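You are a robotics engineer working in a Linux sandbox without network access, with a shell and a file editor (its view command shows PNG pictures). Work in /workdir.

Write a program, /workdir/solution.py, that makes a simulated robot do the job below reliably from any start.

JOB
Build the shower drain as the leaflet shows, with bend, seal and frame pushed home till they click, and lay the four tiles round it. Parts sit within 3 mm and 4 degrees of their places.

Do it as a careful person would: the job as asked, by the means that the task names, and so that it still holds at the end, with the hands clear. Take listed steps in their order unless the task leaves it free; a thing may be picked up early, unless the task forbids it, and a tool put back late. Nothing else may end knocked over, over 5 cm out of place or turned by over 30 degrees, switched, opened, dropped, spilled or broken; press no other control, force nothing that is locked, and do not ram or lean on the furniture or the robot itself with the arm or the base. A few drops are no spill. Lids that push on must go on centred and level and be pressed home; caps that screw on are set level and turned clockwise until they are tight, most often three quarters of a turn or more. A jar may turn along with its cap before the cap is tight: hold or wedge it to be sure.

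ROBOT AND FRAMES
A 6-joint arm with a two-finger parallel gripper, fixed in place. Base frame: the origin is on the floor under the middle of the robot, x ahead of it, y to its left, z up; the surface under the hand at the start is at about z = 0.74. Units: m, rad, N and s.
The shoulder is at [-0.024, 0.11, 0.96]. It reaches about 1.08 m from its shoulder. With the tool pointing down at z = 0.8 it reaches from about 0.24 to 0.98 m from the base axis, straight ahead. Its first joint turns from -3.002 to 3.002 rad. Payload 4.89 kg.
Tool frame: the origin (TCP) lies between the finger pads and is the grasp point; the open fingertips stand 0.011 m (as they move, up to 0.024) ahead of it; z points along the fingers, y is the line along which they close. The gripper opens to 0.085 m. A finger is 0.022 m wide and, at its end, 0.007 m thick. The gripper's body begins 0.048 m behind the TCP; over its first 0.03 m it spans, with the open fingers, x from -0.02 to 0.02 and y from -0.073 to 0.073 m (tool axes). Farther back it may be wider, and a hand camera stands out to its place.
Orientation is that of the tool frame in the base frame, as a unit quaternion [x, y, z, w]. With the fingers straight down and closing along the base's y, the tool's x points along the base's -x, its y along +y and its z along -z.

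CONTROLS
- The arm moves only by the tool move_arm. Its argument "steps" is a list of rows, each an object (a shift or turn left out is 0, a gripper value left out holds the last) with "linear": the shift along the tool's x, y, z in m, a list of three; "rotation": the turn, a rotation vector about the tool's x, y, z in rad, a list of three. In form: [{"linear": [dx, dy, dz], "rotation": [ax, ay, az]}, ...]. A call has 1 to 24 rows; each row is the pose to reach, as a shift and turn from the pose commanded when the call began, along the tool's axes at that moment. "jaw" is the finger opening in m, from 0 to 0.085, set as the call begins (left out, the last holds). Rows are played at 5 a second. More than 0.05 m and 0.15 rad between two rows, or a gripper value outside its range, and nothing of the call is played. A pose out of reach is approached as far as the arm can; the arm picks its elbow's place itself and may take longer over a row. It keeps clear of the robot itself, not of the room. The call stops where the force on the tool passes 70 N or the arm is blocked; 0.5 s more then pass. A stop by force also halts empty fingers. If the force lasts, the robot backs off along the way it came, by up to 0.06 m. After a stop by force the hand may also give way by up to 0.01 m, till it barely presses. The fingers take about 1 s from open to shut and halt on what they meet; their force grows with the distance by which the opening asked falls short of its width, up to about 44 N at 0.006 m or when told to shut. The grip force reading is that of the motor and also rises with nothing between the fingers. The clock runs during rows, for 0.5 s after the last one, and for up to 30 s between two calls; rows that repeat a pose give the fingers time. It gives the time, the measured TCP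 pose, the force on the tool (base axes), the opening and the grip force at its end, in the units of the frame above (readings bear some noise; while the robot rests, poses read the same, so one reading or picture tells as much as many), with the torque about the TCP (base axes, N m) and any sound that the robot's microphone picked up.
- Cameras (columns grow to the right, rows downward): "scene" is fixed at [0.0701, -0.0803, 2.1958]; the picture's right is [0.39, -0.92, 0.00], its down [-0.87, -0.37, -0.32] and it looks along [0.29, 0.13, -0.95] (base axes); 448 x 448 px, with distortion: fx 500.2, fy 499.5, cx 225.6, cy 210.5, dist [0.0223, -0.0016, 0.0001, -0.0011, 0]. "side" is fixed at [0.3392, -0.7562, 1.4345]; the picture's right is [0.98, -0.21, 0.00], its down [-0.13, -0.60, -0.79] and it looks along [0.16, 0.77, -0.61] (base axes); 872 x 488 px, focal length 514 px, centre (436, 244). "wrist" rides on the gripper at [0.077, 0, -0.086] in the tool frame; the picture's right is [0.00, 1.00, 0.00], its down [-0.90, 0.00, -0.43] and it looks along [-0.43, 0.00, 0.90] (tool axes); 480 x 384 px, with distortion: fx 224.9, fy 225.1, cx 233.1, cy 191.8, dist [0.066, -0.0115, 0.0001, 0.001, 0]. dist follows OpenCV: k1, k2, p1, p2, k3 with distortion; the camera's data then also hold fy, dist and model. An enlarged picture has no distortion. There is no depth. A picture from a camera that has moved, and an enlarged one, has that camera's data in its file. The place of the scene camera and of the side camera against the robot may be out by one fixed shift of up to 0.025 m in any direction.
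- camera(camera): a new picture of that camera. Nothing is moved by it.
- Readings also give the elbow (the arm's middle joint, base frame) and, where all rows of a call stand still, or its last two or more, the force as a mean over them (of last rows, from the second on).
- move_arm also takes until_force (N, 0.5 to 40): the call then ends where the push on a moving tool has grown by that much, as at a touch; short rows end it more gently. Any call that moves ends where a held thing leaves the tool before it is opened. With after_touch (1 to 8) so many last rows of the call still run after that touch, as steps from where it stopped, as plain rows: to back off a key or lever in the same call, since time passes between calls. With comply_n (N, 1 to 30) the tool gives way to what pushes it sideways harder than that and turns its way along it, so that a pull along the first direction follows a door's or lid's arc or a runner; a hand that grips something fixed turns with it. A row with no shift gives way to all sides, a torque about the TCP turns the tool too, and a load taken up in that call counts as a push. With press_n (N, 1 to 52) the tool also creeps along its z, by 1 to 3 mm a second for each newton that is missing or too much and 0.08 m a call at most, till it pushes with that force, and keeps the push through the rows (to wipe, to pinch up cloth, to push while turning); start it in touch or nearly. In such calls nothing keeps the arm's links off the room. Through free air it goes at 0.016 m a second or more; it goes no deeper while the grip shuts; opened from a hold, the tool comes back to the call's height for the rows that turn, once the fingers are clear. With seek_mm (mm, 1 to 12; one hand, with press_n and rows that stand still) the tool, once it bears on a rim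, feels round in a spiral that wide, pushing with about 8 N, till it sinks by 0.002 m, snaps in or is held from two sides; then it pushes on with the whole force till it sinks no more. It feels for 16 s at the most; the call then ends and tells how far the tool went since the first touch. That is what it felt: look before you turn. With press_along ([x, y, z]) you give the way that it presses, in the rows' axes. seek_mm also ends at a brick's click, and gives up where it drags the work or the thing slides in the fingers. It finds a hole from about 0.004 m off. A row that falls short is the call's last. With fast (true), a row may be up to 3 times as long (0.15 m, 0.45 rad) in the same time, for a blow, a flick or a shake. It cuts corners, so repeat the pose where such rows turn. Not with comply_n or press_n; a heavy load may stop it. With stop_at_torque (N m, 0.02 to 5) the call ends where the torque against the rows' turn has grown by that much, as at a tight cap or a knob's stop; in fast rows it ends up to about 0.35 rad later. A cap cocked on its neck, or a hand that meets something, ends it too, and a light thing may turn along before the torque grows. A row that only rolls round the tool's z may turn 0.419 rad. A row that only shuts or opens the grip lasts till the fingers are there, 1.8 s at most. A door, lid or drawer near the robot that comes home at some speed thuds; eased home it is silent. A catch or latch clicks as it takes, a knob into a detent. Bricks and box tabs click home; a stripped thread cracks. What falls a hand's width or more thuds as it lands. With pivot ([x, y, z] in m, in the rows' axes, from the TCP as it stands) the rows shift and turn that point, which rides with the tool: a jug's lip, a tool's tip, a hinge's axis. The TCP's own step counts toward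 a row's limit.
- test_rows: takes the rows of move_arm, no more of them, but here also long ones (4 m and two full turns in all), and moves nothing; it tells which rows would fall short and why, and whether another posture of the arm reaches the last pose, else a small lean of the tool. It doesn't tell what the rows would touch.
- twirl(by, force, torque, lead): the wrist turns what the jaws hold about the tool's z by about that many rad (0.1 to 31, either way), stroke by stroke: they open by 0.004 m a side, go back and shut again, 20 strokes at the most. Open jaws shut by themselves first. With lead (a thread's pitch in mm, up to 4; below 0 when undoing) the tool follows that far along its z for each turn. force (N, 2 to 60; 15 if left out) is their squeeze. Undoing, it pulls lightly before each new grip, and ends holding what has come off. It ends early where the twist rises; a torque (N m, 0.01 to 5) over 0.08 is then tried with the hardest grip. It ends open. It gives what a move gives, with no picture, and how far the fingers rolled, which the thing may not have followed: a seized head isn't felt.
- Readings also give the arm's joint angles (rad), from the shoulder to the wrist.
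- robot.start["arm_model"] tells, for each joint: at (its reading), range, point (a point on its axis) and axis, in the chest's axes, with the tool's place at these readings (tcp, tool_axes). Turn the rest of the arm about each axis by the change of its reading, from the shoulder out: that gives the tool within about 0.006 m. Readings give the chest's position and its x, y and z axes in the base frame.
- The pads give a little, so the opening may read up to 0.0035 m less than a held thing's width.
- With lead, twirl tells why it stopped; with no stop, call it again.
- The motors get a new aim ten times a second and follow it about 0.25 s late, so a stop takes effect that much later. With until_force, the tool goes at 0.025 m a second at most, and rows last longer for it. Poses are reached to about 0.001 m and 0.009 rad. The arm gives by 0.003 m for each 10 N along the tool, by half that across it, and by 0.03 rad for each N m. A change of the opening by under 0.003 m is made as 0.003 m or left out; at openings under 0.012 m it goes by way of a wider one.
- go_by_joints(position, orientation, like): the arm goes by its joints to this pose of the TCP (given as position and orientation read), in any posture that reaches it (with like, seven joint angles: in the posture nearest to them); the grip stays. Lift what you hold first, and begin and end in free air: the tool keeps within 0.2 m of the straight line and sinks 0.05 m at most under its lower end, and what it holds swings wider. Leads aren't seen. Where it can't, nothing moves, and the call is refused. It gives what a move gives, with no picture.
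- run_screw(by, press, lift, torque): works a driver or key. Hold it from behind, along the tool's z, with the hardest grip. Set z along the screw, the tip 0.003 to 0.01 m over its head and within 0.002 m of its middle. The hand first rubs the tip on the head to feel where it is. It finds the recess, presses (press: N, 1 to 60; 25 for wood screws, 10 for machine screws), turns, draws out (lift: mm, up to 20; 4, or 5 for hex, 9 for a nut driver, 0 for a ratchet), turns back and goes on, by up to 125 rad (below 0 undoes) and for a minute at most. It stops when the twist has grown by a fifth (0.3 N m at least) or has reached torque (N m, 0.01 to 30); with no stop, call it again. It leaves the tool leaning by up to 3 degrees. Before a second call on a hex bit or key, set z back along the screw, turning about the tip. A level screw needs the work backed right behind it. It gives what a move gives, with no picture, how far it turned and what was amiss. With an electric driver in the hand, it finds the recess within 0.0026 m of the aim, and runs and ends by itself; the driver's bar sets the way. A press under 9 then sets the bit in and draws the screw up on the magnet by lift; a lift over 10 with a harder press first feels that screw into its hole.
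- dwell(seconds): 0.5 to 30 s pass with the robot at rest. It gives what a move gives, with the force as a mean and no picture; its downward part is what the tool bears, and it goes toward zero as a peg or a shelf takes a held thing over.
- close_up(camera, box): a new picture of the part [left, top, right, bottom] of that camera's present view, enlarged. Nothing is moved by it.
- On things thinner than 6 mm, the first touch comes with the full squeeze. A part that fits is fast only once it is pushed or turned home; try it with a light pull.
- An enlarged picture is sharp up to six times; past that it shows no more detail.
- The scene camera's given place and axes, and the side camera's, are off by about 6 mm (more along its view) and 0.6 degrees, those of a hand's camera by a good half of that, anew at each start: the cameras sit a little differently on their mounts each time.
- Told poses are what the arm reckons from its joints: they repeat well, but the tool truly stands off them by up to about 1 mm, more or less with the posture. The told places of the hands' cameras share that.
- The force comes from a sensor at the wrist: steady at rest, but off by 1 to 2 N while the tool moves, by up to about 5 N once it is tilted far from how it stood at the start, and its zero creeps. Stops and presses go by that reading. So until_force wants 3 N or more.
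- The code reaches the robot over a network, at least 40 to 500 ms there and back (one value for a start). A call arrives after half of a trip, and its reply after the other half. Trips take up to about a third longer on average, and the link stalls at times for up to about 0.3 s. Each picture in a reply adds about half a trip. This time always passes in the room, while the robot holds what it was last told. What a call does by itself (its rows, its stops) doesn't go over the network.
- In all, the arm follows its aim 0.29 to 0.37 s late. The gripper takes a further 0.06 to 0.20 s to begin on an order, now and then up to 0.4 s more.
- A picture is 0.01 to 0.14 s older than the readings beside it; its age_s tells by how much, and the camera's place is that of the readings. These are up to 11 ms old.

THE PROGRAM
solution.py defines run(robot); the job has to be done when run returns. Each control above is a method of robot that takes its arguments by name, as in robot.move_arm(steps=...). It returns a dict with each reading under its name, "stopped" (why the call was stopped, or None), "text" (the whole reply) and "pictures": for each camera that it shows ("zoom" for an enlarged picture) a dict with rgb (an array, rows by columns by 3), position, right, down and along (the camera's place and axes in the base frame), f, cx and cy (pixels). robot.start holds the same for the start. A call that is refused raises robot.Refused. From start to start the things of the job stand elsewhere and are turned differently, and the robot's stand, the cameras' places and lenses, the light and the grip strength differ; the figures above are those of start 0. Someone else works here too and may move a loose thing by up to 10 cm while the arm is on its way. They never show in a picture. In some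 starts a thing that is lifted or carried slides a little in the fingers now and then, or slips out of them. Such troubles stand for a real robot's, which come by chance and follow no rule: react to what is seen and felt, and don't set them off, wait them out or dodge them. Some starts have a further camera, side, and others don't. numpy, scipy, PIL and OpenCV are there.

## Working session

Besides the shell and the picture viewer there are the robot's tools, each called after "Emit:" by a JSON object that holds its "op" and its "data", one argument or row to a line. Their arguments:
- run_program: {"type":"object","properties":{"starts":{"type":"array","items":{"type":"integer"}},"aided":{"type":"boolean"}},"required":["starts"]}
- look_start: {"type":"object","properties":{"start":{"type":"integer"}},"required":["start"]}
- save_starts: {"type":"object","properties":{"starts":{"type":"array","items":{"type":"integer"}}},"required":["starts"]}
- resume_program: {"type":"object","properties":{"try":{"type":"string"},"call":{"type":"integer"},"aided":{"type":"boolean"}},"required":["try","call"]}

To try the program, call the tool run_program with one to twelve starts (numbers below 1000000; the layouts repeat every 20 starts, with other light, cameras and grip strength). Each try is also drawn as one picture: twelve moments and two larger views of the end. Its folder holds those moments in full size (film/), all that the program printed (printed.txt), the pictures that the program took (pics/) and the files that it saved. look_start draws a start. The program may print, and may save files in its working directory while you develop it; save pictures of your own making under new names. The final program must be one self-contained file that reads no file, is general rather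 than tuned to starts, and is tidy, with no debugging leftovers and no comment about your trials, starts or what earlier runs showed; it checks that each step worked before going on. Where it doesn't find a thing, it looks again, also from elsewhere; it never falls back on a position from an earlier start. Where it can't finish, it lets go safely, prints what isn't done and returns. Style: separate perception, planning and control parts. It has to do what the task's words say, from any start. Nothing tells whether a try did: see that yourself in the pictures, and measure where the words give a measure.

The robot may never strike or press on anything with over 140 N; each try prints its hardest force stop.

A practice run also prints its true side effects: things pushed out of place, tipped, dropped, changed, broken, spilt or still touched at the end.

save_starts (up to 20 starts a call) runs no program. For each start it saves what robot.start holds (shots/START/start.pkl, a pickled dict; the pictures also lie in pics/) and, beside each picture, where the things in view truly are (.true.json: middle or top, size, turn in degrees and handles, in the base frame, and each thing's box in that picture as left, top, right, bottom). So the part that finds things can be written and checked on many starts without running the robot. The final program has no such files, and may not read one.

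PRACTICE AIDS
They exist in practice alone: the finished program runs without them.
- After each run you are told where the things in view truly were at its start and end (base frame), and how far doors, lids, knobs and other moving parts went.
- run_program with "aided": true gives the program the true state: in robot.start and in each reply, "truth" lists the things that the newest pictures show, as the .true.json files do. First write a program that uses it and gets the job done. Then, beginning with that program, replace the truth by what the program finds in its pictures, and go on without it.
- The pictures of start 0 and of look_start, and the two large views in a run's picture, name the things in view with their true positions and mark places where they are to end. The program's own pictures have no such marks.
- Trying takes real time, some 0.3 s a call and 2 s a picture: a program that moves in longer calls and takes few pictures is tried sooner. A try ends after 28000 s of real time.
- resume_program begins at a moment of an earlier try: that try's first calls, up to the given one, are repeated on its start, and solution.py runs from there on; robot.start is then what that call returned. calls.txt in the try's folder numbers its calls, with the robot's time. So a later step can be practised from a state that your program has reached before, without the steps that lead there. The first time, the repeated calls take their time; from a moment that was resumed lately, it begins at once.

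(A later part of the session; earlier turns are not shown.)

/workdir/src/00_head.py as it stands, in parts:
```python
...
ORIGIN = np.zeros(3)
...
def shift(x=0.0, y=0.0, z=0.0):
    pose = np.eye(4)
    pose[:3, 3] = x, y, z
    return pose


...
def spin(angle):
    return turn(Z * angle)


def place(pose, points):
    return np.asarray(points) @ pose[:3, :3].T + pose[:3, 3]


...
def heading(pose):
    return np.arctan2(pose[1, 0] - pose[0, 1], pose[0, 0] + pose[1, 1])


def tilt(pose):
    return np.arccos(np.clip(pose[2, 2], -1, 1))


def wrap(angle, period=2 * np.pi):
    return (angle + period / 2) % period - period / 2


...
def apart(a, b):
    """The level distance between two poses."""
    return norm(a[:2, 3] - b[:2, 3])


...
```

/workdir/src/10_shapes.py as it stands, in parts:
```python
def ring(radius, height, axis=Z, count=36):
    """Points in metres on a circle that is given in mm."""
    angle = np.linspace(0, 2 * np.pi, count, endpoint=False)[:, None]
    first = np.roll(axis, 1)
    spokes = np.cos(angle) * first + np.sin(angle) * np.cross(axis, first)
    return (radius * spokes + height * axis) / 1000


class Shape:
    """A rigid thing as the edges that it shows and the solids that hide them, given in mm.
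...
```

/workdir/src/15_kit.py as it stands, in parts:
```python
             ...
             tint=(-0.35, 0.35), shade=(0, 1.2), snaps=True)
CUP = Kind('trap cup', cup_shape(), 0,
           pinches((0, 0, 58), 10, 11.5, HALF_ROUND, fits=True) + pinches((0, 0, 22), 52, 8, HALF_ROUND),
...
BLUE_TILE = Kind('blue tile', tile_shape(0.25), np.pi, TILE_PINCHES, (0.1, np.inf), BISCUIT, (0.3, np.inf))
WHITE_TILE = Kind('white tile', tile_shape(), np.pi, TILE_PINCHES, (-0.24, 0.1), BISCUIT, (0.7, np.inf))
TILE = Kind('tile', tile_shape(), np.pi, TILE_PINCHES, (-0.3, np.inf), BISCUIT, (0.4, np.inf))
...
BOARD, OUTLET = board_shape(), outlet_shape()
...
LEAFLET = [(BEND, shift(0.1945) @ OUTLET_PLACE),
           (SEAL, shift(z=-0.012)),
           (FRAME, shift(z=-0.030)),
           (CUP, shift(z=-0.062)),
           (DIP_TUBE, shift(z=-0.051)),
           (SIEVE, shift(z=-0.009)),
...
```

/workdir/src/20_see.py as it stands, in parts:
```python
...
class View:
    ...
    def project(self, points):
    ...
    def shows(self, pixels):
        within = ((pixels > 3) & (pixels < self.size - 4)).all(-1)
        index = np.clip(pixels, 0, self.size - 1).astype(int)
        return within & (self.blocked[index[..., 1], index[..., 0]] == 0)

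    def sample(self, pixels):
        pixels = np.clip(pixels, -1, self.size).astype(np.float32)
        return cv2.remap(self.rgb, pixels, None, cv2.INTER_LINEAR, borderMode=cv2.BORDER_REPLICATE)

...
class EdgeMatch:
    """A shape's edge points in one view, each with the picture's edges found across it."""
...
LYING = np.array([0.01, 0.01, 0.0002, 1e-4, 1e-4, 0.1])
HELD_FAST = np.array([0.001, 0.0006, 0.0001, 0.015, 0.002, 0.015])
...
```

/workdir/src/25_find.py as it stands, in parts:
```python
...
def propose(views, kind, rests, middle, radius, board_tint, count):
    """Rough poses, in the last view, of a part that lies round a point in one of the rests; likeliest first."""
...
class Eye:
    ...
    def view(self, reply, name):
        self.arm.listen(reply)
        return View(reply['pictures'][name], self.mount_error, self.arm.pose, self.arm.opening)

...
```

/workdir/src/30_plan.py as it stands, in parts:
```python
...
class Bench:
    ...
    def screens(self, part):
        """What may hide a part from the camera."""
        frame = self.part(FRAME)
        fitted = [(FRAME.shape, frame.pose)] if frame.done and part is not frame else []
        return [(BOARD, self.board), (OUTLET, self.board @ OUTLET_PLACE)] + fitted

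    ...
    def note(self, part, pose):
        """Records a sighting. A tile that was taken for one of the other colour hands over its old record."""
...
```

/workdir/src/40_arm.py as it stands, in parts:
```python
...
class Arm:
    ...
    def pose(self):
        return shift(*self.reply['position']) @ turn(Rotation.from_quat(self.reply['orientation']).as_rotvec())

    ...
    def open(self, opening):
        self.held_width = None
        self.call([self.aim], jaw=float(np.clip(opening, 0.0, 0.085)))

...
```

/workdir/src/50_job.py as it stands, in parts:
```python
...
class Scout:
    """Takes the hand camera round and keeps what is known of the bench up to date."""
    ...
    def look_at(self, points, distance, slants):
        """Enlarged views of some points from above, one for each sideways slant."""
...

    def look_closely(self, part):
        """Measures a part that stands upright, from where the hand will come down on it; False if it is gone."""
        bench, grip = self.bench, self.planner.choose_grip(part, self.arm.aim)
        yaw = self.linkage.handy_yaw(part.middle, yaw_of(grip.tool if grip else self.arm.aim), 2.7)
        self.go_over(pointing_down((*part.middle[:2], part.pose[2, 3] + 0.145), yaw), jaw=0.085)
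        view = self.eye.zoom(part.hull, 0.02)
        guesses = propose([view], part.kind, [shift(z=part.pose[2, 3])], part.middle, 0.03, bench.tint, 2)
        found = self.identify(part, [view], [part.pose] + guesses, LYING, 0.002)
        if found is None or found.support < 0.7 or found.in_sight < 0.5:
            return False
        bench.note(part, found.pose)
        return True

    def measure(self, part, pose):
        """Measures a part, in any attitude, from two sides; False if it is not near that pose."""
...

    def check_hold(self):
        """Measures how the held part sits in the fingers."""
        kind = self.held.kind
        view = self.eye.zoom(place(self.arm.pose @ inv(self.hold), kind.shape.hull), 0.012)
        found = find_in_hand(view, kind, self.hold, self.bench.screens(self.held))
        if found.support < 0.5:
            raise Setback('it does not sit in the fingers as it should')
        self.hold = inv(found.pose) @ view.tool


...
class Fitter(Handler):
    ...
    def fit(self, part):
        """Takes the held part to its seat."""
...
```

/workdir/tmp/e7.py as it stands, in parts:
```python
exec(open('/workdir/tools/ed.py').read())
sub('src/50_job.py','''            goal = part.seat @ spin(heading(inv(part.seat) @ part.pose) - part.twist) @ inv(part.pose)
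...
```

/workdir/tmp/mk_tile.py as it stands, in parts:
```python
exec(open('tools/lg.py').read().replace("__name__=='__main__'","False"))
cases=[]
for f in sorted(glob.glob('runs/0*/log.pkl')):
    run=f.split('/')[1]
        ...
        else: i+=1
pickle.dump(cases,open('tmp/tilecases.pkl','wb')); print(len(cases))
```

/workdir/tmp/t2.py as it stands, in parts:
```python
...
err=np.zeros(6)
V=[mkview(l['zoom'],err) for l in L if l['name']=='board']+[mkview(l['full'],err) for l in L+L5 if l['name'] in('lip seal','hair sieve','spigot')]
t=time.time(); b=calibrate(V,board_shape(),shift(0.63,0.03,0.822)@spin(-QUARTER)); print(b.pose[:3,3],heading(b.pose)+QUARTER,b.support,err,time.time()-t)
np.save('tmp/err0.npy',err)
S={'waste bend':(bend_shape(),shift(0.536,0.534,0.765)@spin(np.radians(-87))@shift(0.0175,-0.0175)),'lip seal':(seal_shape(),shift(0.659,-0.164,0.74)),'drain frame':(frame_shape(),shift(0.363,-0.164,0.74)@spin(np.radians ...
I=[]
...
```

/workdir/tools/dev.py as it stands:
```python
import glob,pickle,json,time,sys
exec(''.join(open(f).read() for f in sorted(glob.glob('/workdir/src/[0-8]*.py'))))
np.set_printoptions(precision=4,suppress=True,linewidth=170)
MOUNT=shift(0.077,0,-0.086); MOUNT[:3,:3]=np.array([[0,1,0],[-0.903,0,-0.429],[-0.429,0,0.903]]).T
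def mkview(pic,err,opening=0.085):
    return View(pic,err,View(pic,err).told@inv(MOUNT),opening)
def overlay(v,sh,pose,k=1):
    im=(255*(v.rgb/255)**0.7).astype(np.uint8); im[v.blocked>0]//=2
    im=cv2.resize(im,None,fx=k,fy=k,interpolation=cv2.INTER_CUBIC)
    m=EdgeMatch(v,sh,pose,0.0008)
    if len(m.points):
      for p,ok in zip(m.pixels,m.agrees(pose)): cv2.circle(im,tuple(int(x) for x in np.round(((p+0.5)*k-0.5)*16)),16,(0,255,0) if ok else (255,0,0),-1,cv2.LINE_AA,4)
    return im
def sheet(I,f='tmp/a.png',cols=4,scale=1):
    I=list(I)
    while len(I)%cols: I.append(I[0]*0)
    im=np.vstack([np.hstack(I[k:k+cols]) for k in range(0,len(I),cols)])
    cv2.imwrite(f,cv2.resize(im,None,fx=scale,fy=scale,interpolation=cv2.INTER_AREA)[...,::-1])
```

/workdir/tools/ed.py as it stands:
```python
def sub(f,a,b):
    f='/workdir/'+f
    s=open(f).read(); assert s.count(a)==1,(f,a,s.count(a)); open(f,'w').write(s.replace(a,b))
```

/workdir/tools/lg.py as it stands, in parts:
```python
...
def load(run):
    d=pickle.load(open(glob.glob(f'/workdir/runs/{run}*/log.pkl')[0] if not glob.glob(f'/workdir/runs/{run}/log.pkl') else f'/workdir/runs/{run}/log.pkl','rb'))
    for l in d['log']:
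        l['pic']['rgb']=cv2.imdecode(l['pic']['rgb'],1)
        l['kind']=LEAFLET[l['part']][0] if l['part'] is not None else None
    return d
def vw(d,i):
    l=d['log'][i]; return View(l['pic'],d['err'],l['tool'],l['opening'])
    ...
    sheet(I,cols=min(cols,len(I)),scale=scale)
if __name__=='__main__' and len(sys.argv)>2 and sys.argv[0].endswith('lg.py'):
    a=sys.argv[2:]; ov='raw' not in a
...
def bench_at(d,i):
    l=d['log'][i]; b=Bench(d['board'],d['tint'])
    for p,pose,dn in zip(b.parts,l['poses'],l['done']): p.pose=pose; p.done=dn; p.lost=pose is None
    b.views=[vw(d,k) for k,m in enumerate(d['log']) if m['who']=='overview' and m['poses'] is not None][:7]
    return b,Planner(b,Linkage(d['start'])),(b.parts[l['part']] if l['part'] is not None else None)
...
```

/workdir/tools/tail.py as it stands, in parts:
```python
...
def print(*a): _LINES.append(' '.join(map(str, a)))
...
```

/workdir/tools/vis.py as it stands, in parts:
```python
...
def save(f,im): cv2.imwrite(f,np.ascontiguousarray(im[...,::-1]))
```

```bash
cd /workdir && cat > tmp/b2.py <<'E'
# offline benchmark of Scout.measure on tiles over the board
exec(open('tools/lg.py').read().replace("__name__=='__main__'","False"))
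import multiprocessing as mp
cv2.setNumThreads(1)
if len(sys.argv)>1 and sys.argv[1]!='cur': exec(open(sys.argv[1]).read())
C=pickle.load(open('tmp/tilecases.pkl','rb'))
def setup(c):
    c=dict(c); c['log']=[dict(l,pic=dict(l['pic'],rgb=cv2.imdecode(l['pic']['rgb'],1))) for l in c['log']]
    b,pl,part=bench_at(c,0); views=[vw(c,0),vw(c,1)]
    s=Scout.__new__(Scout); s.bench=b; s.planner=pl; s.look_at=lambda *a:views
    T=c['log'][1]['truth']; fr=[t for t in T if t['name'] in('drain frame','lip seal','trap cup')]
    off=np.r_[c['board'][:2,3]-np.mean([t['centre'][:2] for t in fr],0),c['board'][2,3]-0.822] if fr else np.zeros(3)
    tt=[t for t in T if part.kind.name.split()[0] in t['name']]
    others=[o for o in b.others(part) if o.kind is part.kind and o.done]
    tt=[t for t in tt if all(norm(o.middle-t['centre']-off)>0.01 for o in others)]
    t=min(tt,key=lambda t:norm(t['centre']+off-place(c['prior'],TILE.middle))) if tt else None
    return s,part,views,t,off
def one(k):
    c=C[k]; s,part,views,t,off=setup(c); t0=time.process_time()
    ok=s.measure(part,c['prior']); dt=time.process_time()-t0
    if t is None: return k,ok,None,None,dt
    pe=(place(c['prior'],TILE.middle)-t['centre']-off)*1000
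    if not ok: return k,ok,None,np.r_[pe,t['tilt']],dt
    e=(part.middle-t['centre']-off)*1000
    return k,ok,np.r_[e,np.degrees(wrap(heading(part.pose)-np.radians(t['yaw']),np.pi)) if t['tilt']<90 else 0,np.degrees(tilt(part.pose))-t['tilt']],np.r_[pe,t['tilt']],dt
if __name__=='__main__' and sys.argv[0].endswith('b2.py'):
    ks=[int(a) for a in sys.argv[2:]] or range(len(C))
    with mp.Pool(2) as p: R=p.map(one,ks)
    E=np.array([r[2] for r in R if r[2] is not None])
    for k,ok,e,pe,dt in R:
        if e is None or norm(e[:2])>1.4 or abs(e[2])>1.2 or abs(e[3:]).max()>1.3: print(k,C[k]['run'],C[k]['i'],ok,None if e is None else e.round(1),'prior',None if pe is None else pe.round(0))
    print('n',len(R),'median abs',np.median(abs(E),0).round(2),'cpu',np.mean([r[4] for r in R]).round(2))
E
export OMP_NUM_THREADS=1 OPENBLAS_NUM_THREADS=1; time python3 tmp/b2.py cur
```

```text
34 014_start7 10 False None prior [-1.  6. -1.  0.]
38 014_start7 18 False None prior [-7. -1. -0.  0.]
55 015_start1 68 True [0.4 2.6 4.9 0.  3.1] prior [-0.  2.  0.  0.]
56 015_start1 72 True [ 0.4 -0.8  1.9  0.7  2.2] prior [-0.  1. -0.  0.]
75 015_start3 83 True [-0.9 -1.1  2.9 -0.3  4.7] prior [-0. -1. -0.  0.]
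79 015_start4 79 True [-0.8  0.8  2.7  0.3  2.4] prior [ 0. -0. -0.  0.]
103 016_start11 231 True [ -64.2 -102.4   -0.2   -0.3    0. ] prior [ -64. -102.    1.    0.]
104 016_start11 247 True [ -63.6 -101.8    0.    -0.6    0. ] prior [ -63. -102.    0.    0.]
105 016_start11 262 True [ -64.3 -102.3    0.2   -0.4    0. ] prior [ -65. -103.   -0.    0.]
106 016_start11 272 True [-10.8  53.5  -0.2  -0.3   0. ] prior [-10.  54.  -0.   0.]
107 016_start11 313 True [ -63.8 -101.2   -0.2   -0.7    0.9] prior [ -64. -101.   -0.    0.]
108 016_start11 315 True [ -63.5 -102.9   -0.1   -0.8    0. ] prior [ -64. -102.    0.    0.]
109 016_start11 317 True [ -64.3 -102.2    0.1   -0.4    0. ] prior [ -64. -102.    0.    0.]
110 016_start11 319 True [-10.6  53.6   0.1  -0.3   0. ] prior [-11.  53.  -0.   0.]
111 016_start12 167 True [ -18.2 -176.7   -0.1   -0.1    0. ] prior [ -18. -177.   -0.    0.]
112 016_start12 170 True [ -17.3 -177.    -0.    -0.2    0. ] prior [ -17. -178.   -0.    0.]
113 016_start12 180 True [ -18.4 -176.6   -0.1   -0.1    0. ] prior [ -18. -177.   -1.    0.]
114 016_start12 186 True [ -18.3 -177.1    0.2    0.     1.3] prior [ -18. -177.    0.    0.]
115 016_start12 189 True [ -18.2 -176.4   -0.3    0.2    0. ] prior [ -19. -177.    1.    0.]
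116 016_start12 199 True [ 33.8 -20.7  -0.1   0.7   0. ] prior [ 34. -22.   0.   0.]
117 016_start12 205 True [ -18.8 -176.    -0.    -0.1    0. ] prior [ -18. -177.   -0.    0.]
118 016_start12 207 True [ -18.3 -176.3   -0.    -0.     0. ] prior [ -18. -176.   -0.    0.]
119 016_start12 209 True [ -18.3 -176.5    0.1    0.3    0. ] prior [ -18. -176.   -0.    0.]
120 016_start12 211 True [ 33.8 -20.8  -0.1   0.7   0. ] prior [ 34. -21.  -0.   0.]
126 016_start13 217 True [ 1.2  0.5  2.9 -0.1  0.6] prior [ 1. -1. -1.  0.]
134 016_start14 186 True [ 1.5  3.7 12.2  1.   3.6] prior [-6. -4. -0.  0.]
135 016_start14 188 False None prior [ 1. 33.  9.  0.]
137 016_start14 196 True [0.4 1.7 2.6 0.2 2.6] prior [ 1.  1. -0.  0.]
187 022_start12 66 True [-1.9 -1.2  5.  -0.7  3.9] prior [ 0. -0.  0.  0.]
194 022_start12 89 True [ 0.6 -0.8  2.6 -1.   1.9] prior [1. 0. 0. 0.]
211 022_start14 66 True [-0.4  1.4  3.   0.   3. ] prior [ 1.  1. -0.  0.]
213 022_start14 72 True [-2.7  2.   4.7 -0.4  1.2] prior [-0.  1. -0.  0.]
217 022_start14 84 True [-0.5  0.8  2.7 -1.3  2.4] prior [0. 1. 0. 0.]
218 022_start14 86 False None prior [15. -4.  3.  0.]
226 022_start15 67 True [-1.2  2.5  7.1 -0.1  5.5] prior [-0. -0.  0.  0.]
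227 022_start15 69 True [-1.4 20.5  4.9 -9.8  1.2] prior [-2. 20.  7.  0.]
228 022_start15 71 True [-2.7 21.6  4.2 -8.9  1.8] prior [-2. 21.  5.  0.]
229 022_start15 73 True [-1.1 23.5  4.5 -6.9  1.7] prior [-2. 24.  4.  0.]
230 022_start15 75 True [-2.9 23.6  4.6 -5.8  2.4] prior [-3. 23.  5.  0.]
231 022_start15 77 True [-1.2 27.7  3.6 -0.3  2.6] prior [-1. 28.  5.  0.]
232 022_start15 79 False None prior [-1. 24.  4.  0.]
267 022_start6 74 True [-1.9  1.7  4.7  0.2  1.2] prior [ 1. -2.  0.  0.]
268 022_start6 76 False None prior [9. 3. 5. 0.]
271 022_start6 92 True [1.  3.3 8.2 0.1 0.5] prior [ 0.  0. -0.  0.]
n 280 median abs [0.42 0.44 0.12 0.22 0.  ] cpu 2.47
real	6m12.110s
user	11m33.899s
sys	0m0.691s
```

```bash
cd /workdir && python3 - <<'E'
exec(open('tools/ed.py').read())
sub('tmp/b2.py',"in('drain frame','lip seal','trap cup')]","in('drain frame','lip seal','trap cup') and norm(t['centre'][:2]-c['board'][:2,3])<0.005]")
E
cat > tmp/v1.py <<'E'
def measure(self, part, pose):
    views = self.look_at(None)
    bench=self.bench
    rough = propose(views, part.kind, [shift(z=bench.top)], pose[:3,3], 0.03, bench.tint, 2)
    guesses = [g @ shift(*w) for g in rough+[shift(*pose[:2,3],bench.top)@spin(heading(pose))] for w in [ORIGIN,*ring(3,0,count=4)]]
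    fits=[fit(views,part.kind.shape,g,LYING,0.002,bench.screens(part)) for g in guesses]
    self.fits=fits
    flat = max(fits,key=lambda f:f.support)
    if flat.support<0.6: return False
    bench.note(part, flat.pose)
    return True
Scout.measure=measure
E
export OMP_NUM_THREADS=1 OPENBLAS_NUM_THREADS=1; time python3 tmp/b2.py tmp/v1.py 34 38 55 56 75 79 126 134 135 137 187 194 211 213 217 218 226 227 228 229 230 231 232 267 268 271
```

```text
55 015_start1 68 True [-0.1 50.3 -0.1  0.1  0. ] prior [-0.  2.  0.  0.]
56 015_start1 72 True [ -0.4 -49.6  -0.    0.1   0. ] prior [-0.  1. -0.  0.]
79 015_start4 79 True [ 0.6 49.6  0.1 -0.2  0. ] prior [ 0. -0. -0.  0.]
137 016_start14 196 True [ 6.1 50.3  0.1 -0.7  0. ] prior [ 1.  1. -0.  0.]
194 022_start12 89 True [ 1.6 -0.7 -0.  -0.4  0. ] prior [1. 0. 0. 0.]
211 022_start14 66 True [-0.1 49.2 -0.  -0.5  0. ] prior [ 1.  1. -0.  0.]
226 022_start15 67 True [-1.  49.5  0.1 -0.   0. ] prior [-0. -0.  0.  0.]
n 26 median abs [0.26 0.46 0.08 0.22 0.  ] cpu 1.95
real	0m27.473s
user	0m51.136s
sys	0m0.538s
```

```bash
cd /workdir && cat > tmp/t21.py <<'E'
import sys; sys.argv=['x']
exec(open('tmp/b2.py').read())
def border(inset):
    s=Shape(3); 
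    xs=np.linspace(-70,70,30); ys=np.linspace(-19,19,15)
    return np.array([(x,sg*(24.8-inset),10) for x in xs for sg in(-1,1)]+[(sg*(76.3-inset),y,10) for y in ys for sg in(-1,1)])/1000
def plain(views,pose,a,b,th):
    r=[]
    for v in views:
        pa,pb=(v.project(place(pose,border(i))) for i in (a,b))
        ok=v.shows(pa)&v.shows(pb)
        d=np.abs(np.log((v.sample(pa[None])[0]+10)/(v.sample(pb[None])[0]+10))).max(1)
        r.append((d<th)[ok])
    r=np.concatenate(r); return r.mean() if len(r) else 0
PAR=[(1,5,.1),(1,5,.2),(1.3,4,.1),(1.3,5,.15),(.8,4,.15)]
def two(k):
    c=C[k]; s,part,views,t,off=setup(c); b=s.bench
    if t is None or t['tilt']: return []
    true=shift(*(t['centre']+off)[:2],b.top)@spin(np.radians(t['yaw']))
    if abs(t['centre'][2]-.827)>.002: return []
    F=[fit(views,part.kind.shape,true,LYING,0.0012,b.screens(part))]
    if c['log'][1].get('result') is not None: F.append(fit(views,part.kind.shape,c['log'][1]['result'],LYING,0.0008,b.screens(part)))
    F+=[fit(views,part.kind.shape,true@shift(*w),LYING,0.002,b.screens(part)) for w in ring(3,0,count=4)]
    return [(k,norm(place(f.pose,TILE.middle)-place(true,TILE.middle))*1000,f.support,*[plain(views,f.pose,*p) for p in PAR]) for f in F]
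with mp.Pool(2) as p: R=np.array(sum(p.map(two,range(len(C))),[]))
np.save('tmp/t21.npy',R)
good=R[R[:,1]<1.3]; bad=R[R[:,1]>2]
print(len(good),len(bad))
print(np.percentile(good[:,2:],[0,1,5,50],axis=0).round(2)); print(np.percentile(bad[:,2:],[50,90,99,100],axis=0).round(2))
for j in range(-1,len(PAR)):
    m=[]
    for k in np.unique(R[:,0]):
        r=R[R[:,0]==k]; sc=r[:,2]*(r[:,3+j] if j>=0 else 1)
        if (r[:,1]<1.5).any() and (r[:,1]>2).any(): m.append(sc[r[:,1]<1.5].max()-sc[r[:,1]>2].max())
    print(j,np.sort(m)[:8].round(2))
E
export OMP_NUM_THREADS=1 OPENBLAS_NUM_THREADS=1; time python3 tmp/t21.py
```

```text
755 695
[[0.37 0.31 0.51 0.46 0.49 0.34]
 [0.5  0.41 0.55 0.53 0.59 0.45]
 [0.62 0.46 0.65 0.64 0.69 0.5 ]
 [0.83 0.73 0.91 0.89 0.93 0.76]]
[[0.58 0.63 0.67 0.67 0.68 0.66]
 [0.71 0.77 0.83 0.81 0.82 0.82]
 [0.78 0.84 0.92 0.88 0.9  0.89]
 [0.87 0.99 1.   1.   1.   0.99]]
-1 [-0.12 -0.11 -0.1  -0.09 -0.07 -0.06 -0.05 -0.05]
0 [-0.07 -0.01  0.01  0.04  0.05  0.05  0.07  0.07]
1 [-0.03  0.04  0.09  0.11  0.11  0.12  0.13  0.13]
2 [-0.06  0.04  0.05  0.09  0.1   0.11  0.11  0.11]
3 [-0.15  0.04  0.07  0.1   0.11  0.11  0.13  0.13]
4 [0.   0.03 0.04 0.05 0.06 0.06 0.06 0.08]
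real	1m59.132s
user	3m52.327s
sys	0m0.554s
```

```bash
cd /workdir && cat > tmp/v2.py <<'E'
for k in (BLUE_TILE,WHITE_TILE,TILE): k.shape.plain=True
_init=EdgeMatch.__init__
def init(self,view,shape,pose,reach,screens=()):
    _init(self,view,shape,pose,reach,screens)
    if getattr(shape,'plain',False) and len(self.points):
        inward=np.sign(((view.project(place(pose,self.points*[0,0,1]))-self.pixels)*self.normals).sum(1,keepdims=True))
        near,far=(view.sample(self.pixels[:,None]+(self.found+inward*d*max(self.scale,1700))[...,None]*self.normals[:,None]) for d in (0.0012,0.0045))
        uneven=np.abs(np.log((near+10)/(far+10))).max(2)>0.2
        facing=(self.points[:,2]>0.005)==(place(inv(pose),view.eye)[2]>0)
        self.found[uneven&facing[:,None]]=1e3
EdgeMatch.__init__=init
E
export OMP_NUM_THREADS=1 OPENBLAS_NUM_THREADS=1; H="34 38 55 56 75 79 126 134 135 137 187 194 211 213 217 218 226 227 228 229 230 231 232 267 268 271"; time python3 tmp/b2.py tmp/v2.py $H; cat tmp/v2.py tmp/v1.py > tmp/v3.py;  time python3 tmp/b2.py tmp/v3.py
```

```text
38 014_start7 18 False None prior [-7. -1. -0.  0.]
134 016_start14 186 True [ 5.4  4.4 14.4  0.2  0.7] prior [-6. -4. -0.  0.]
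135 016_start14 188 False None prior [ 1. 33.  9.  0.]
187 022_start12 66 True [-1.1 -1.1  3.1 -0.2  2. ] prior [ 0. -0.  0.  0.]
194 022_start12 89 True [ 1.6 -0.7 -0.  -0.4  0. ] prior [1. 0. 0. 0.]
218 022_start14 86 False None prior [15. -4.  3.  0.]
227 022_start15 69 False None prior [-2. 20.  7.  0.]
228 022_start15 71 False None prior [-2. 21.  5.  0.]
229 022_start15 73 False None prior [-2. 24.  4.  0.]
230 022_start15 75 False None prior [-3. 23.  5.  0.]
231 022_start15 77 False None prior [-1. 28.  5.  0.]
232 022_start15 79 False None prior [-1. 24.  4.  0.]
268 022_start6 76 False None prior [9. 3. 5. 0.]
n 26 median abs [0.37 0.43 0.17 0.26 0.  ] cpu 5.64
44 015_start0 67 False None prior [ 0.  1.  0. 14.]
55 015_start1 68 True [-0.1 54.5 -0.1 -0.1  0. ] prior [-0.  2.  0.  0.]
71 015_start3 69 True [37.  36.8 -0.3 -0.1  0. ] prior [ 0. -1. -0.  0.]
79 015_start4 79 True [ 0.6 52.8  0.1  0.1  0. ] prior [ 0. -0. -0.  0.]
107 016_start11 313 False None prior [-0.  1. -0.  0.]
114 016_start12 186 False None prior [-0. -0.  0.  0.]
142 016_start16 175 False None prior [-0. -1. -1.  8.]
146 016_start16 193 False None prior [ 0. -0.  0.  0.]
156 020_start18 104 True [-1.  -1.  -0.2 -0.1  0. ] prior [ 1. -1. -0.  0.]
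167 020_start19 120 False None prior [-0.  0. -0. 14.]
188 022_start12 68 False None prior [-1. -2.  5.  0.]
194 022_start12 89 True [ 1.6 -0.7 -0.  -0.4  0. ] prior [1. 0. 0. 0.]
234 022_start15 86 True [ 0.7 53.   0.1  0.7  0. ] prior [0. 0. 0. 0.]
n 280 median abs [0.33 0.4  0.11 0.23 0.  ] cpu 2.17
real	1m21.488s
user	2m27.569s
sys	0m0.343s

real	5m12.695s
user	10m9.453s
sys	0m2.994s
```

```bash
cd /workdir && cat > tmp/t22.py <<'E'
import sys; KS=[int(a) for a in sys.argv[2:]]; sys.argv=['x',sys.argv[1]]
exec(open('tmp/b2.py').read())
I=[]
for k in KS:
    c=C[k]; s,part,views,t,off=setup(c); b=s.bench
    true=shift(*(t['centre']+off)[:2],b.top)@spin(np.radians(t['yaw']))
    f=fit(views,part.kind.shape,true,LYING,0.0012,b.screens(part))
    for v in views:
        im=np.ascontiguousarray(overlay(v,part.kind.shape,f.pose)); cv2.putText(im,f"{k} {f.support:.2f}",(4,16),0,0.55,(255,255,0),1,cv2.LINE_AA); I.append(im)
sheet(I,cols=4,scale=0.95)
E
python3 tmp/t22.py tmp/v2.py 55 71 107 146 188 234
```

```text
(no output)
```

View /workdir/tmp/a.png

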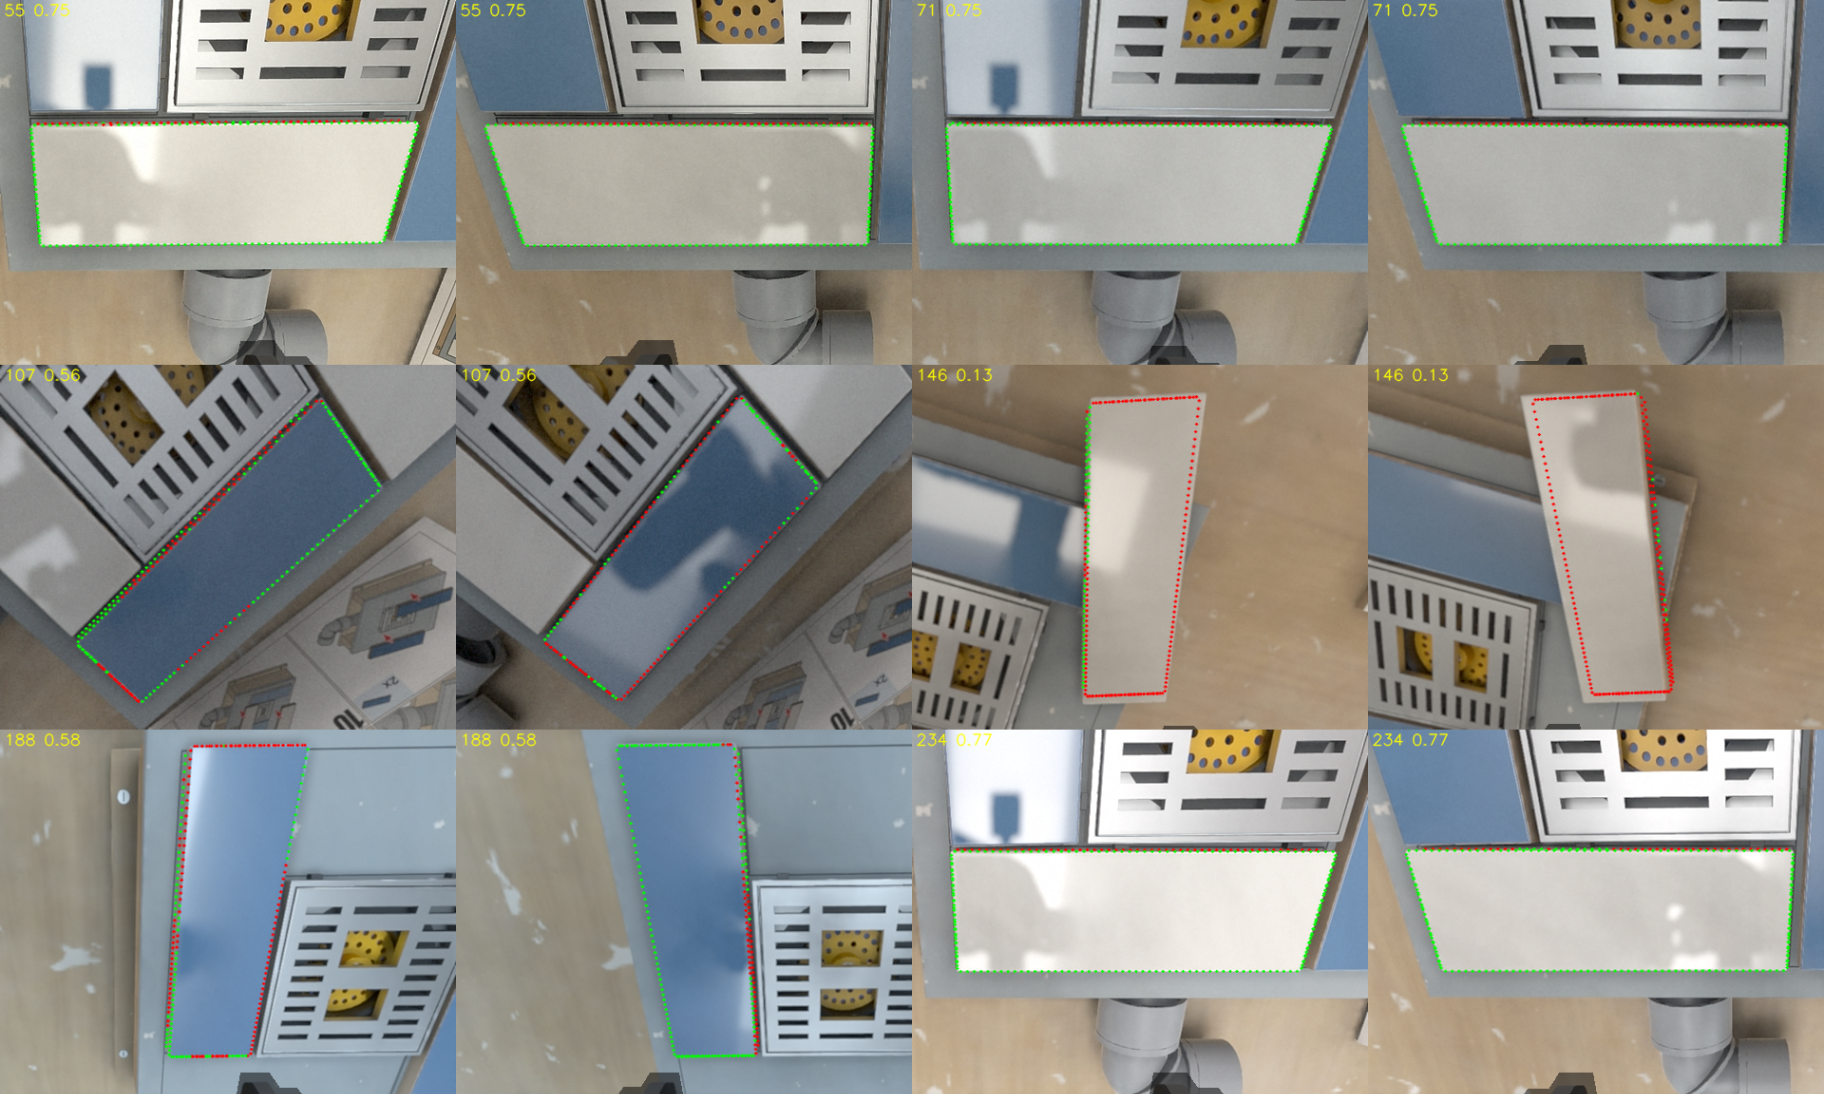

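```bash
cd /workdir && cp tmp/v2.py tmp/v4.py && python3 - <<'E'
exec(open('tools/ed.py').read())
sub('tmp/v4.py',"        self.found[uneven&facing[:,None]]=1e3\n","        self.found[uneven&facing[:,None]]=1e3\n        self.weights=np.where(facing,1,0.3)\n")
E
cat > tmp/t23.py <<'E'
exec(open('tools/lg.py').read().replace("__name__=='__main__'","False"))
import multiprocessing as mp
exec(open('tmp/v4.py').read())
def one(f):
    run=f.split('/')[1]; d=pickle.load(open(f,'rb')); out=[]
    for i,l in enumerate(d['log']):
        if l['part'] is not None and l['part']>=7 and l.get('result') is not None and l['who'] in('look_closely','check_hold','seek'):
            l['pic']['rgb']=cv2.imdecode(l['pic']['rgb'],1); v=vw(d,i); sh=LEAFLET[l['part']][0].shape; r=[]
            for pl in (False,True):
                sh.plain=pl
                r.append(fit([v],sh,l['result'],HELD_FAST,0.002,(),v.tool[:3,:3]) if l['who']=='check_hold' else fit([v],sh,l['result'],LYING,0.002,[(BOARD,d['board'])]))
            out.append((l['who'],l['part']>8,run,i,r[0].support,r[1].support,norm(place(r[0].pose-r[1].pose,sh.points),axis=1).max()*1000))
        if l['who']=='overview' and l['poses'] is not None and i<24:
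            nxt=next((m for m in d['log'][i:] if m['who']!='overview'),None)
            if nxt is None: continue
            l['pic']['rgb']=cv2.imdecode(l['pic']['rgb'],1); v=vw(d,i)
            for k,p in enumerate(nxt['poses'][7:]):
                if p is None or apart(p,v.pose)>0.25: continue
                r=[]
                for pl in (False,True):
                    TILE.shape.plain=pl; r.append(fit([v],TILE.shape,p,LYING,0.005))
                if r[0].support>.72 and r[0].in_sight>.6: out.append(('overview',k>1,run,i,r[0].support,r[1].support,apart(r[0].pose,r[1].pose)*1000))
    return out
with mp.Pool(2) as p: R=sum(p.map(one,[f for f in sorted(glob.glob('runs/0*/log.pkl')) if int(f[5:8])>=13 and 'start6' not in f[:16] or f[5:8]=='022']),[])
for who in('look_closely','check_hold','seek','overview'):
  for w in (0,1):
    r=[x for x in R if x[0]==who and x[1]==w]; a=np.array([x[4:] for x in r])
    print(who,w,len(a),np.percentile(a,[0,5,50,95,100],axis=0).T.round(2).tolist())
    print('   ',[(x[2],x[3],round(x[4],2),round(x[5],2)) for x in sorted(r,key=lambda x:x[5])[:3]])
E
export OMP_NUM_THREADS=1 OPENBLAS_NUM_THREADS=1; time python3 tmp/t23.py 2>&1 | sed 's/np.float64//g'; time python3 tmp/b2.py tmp/v4.py
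```

```text
look_closely 0 54 [[0.73, 0.75, 0.91, 0.99, 0.99], [0.53, 0.6, 0.74, 0.95, 0.97], [0.02, 0.03, 0.15, 1.15, 1.65]]
    [('022_start12', 62, (0.91), (0.53)), ('015_start8', 55, (0.73), (0.57)), ('016_start13', 171, (0.84), (0.59))]
look_closely 1 59 [[0.89, 0.93, 1.0, 1.0, 1.0], [0.85, 0.9, 0.98, 1.0, 1.0], [0.0, 0.0, 0.02, 0.1, 0.12]]
    [('016_start14', 198, (0.89), (0.85)), ('022_start13', 74, (0.89), (0.89)), ('022_start14', 64, (0.94), (0.89))]
check_hold 0 49 [[0.79, 0.84, 0.94, 1.0, 1.0], [0.55, 0.6, 0.8, 0.92, 0.93], [0.01, 0.02, 0.12, 0.87, 1.28]]
    [('022_start11', 55, (0.87), (0.55)), ('013_start7', 57, (0.86), (0.56)), ('016_start13', 186, (0.93), (0.59))]
check_hold 1 52 [[0.66, 0.76, 0.9, 1.0, 1.0], [0.6, 0.68, 0.85, 0.97, 0.99], [0.0, 0.0, 0.05, 0.41, 0.9]]
    [('013_start7', 72, (0.86), (0.6)), ('016_start13', 196, (0.66), (0.66)), ('013_start2', 65, (0.95), (0.66))]
seek 0 63 [[0.6, 0.63, 0.89, 1.0, 1.0], [0.27, 0.48, 0.88, 0.98, 1.0], [0.0, 0.04, 0.22, 2.5, 3.8]]
    [('016_start11', 234, (0.73), (0.27)), ('016_start11', 236, (0.6), (0.34)), ('016_start12', 175, (0.63), (0.45))]
seek 1 79 [[0.52, 0.58, 0.9, 1.0, 1.0], [0.37, 0.56, 0.93, 1.0, 1.0], [0.0, 0.0, 0.13, 0.47, 1.81]]
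    [('013_start5', 99, (0.52), (0.37)), ('013_start5', 92, (0.59), (0.48)), ('013_start5', 120, (0.54), (0.51))]
overview 0 110 [[0.74, 0.75, 0.89, 1.0, 1.0], [0.8, 0.82, 0.93, 0.99, 1.0], [0.0, 0.02, 0.15, 0.62, 2.68]]
    [('022_start17', 20, (1.0), (0.8)), ('020_start17', 20, (0.99), (0.81)), ('018_start17', 20, (1.0), (0.81))]
overview 1 134 [[0.72, 0.74, 0.99, 1.0, 1.0], [0.88, 0.88, 0.96, 1.0, 1.0], [0.0, 0.0, 0.3, 1.7, 3.78]]
    [('013_start5', 19, (0.76), (0.88)), ('022_start14', 19, (0.83), (0.88)), ('022_start12', 19, (0.83), (0.88))]
38 014_start7 18 True [-9.6 -0.9  0.  -0.   0. ] prior [-7. -1. -0.  0.]
134 016_start14 186 True [ 5.5  4.4 14.6  0.2  0.8] prior [-6. -4. -0.  0.]
135 016_start14 188 False None prior [ 1. 33.  9.  0.]
188 022_start12 68 True [ 1.1 -0.6 -0.  -0.4  1.5] prior [-1. -2.  5.  0.]
194 022_start12 89 True [ 1.6 -0.7 -0.  -0.3  0. ] prior [1. 0. 0. 0.]
218 022_start14 86 False None prior [15. -4.  3.  0.]
227 022_start15 69 False None prior [-2. 20.  7.  0.]
228 022_start15 71 False None prior [-2. 21.  5.  0.]
229 022_start15 73 False None prior [-2. 24.  4.  0.]
230 022_start15 75 False None prior [-3. 23.  5.  0.]
231 022_start15 77 False None prior [-1. 28.  5.  0.]
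232 022_start15 79 False None prior [-1. 24.  4.  0.]
268 022_start6 76 True [ 2.3  3.9 12.3 -0.7  4.8] prior [9. 3. 5. 0.]
n 280 median abs [0.32 0.4  0.1  0.2  0.  ] cpu 1.96
real	0m34.838s
user	1m6.066s
sys	0m0.727s

real	4m39.893s
user	9m10.862s
sys	0m0.529s
```

```bash
cd /workdir && python3 - <<'E'
exec(open('tools/lg.py').read().replace("__name__=='__main__'","False"))
exec(open('tmp/v4.py').read())
I=[]
for run,i in (('022_start12',62),('022_start11',55)):
    d=load(run); v=vw(d,i); I.append(overlay(v,BLUE_TILE.shape,d['log'][i]['result'],2))
sheet(I,cols=2)
E
```

```text
(no output)
```

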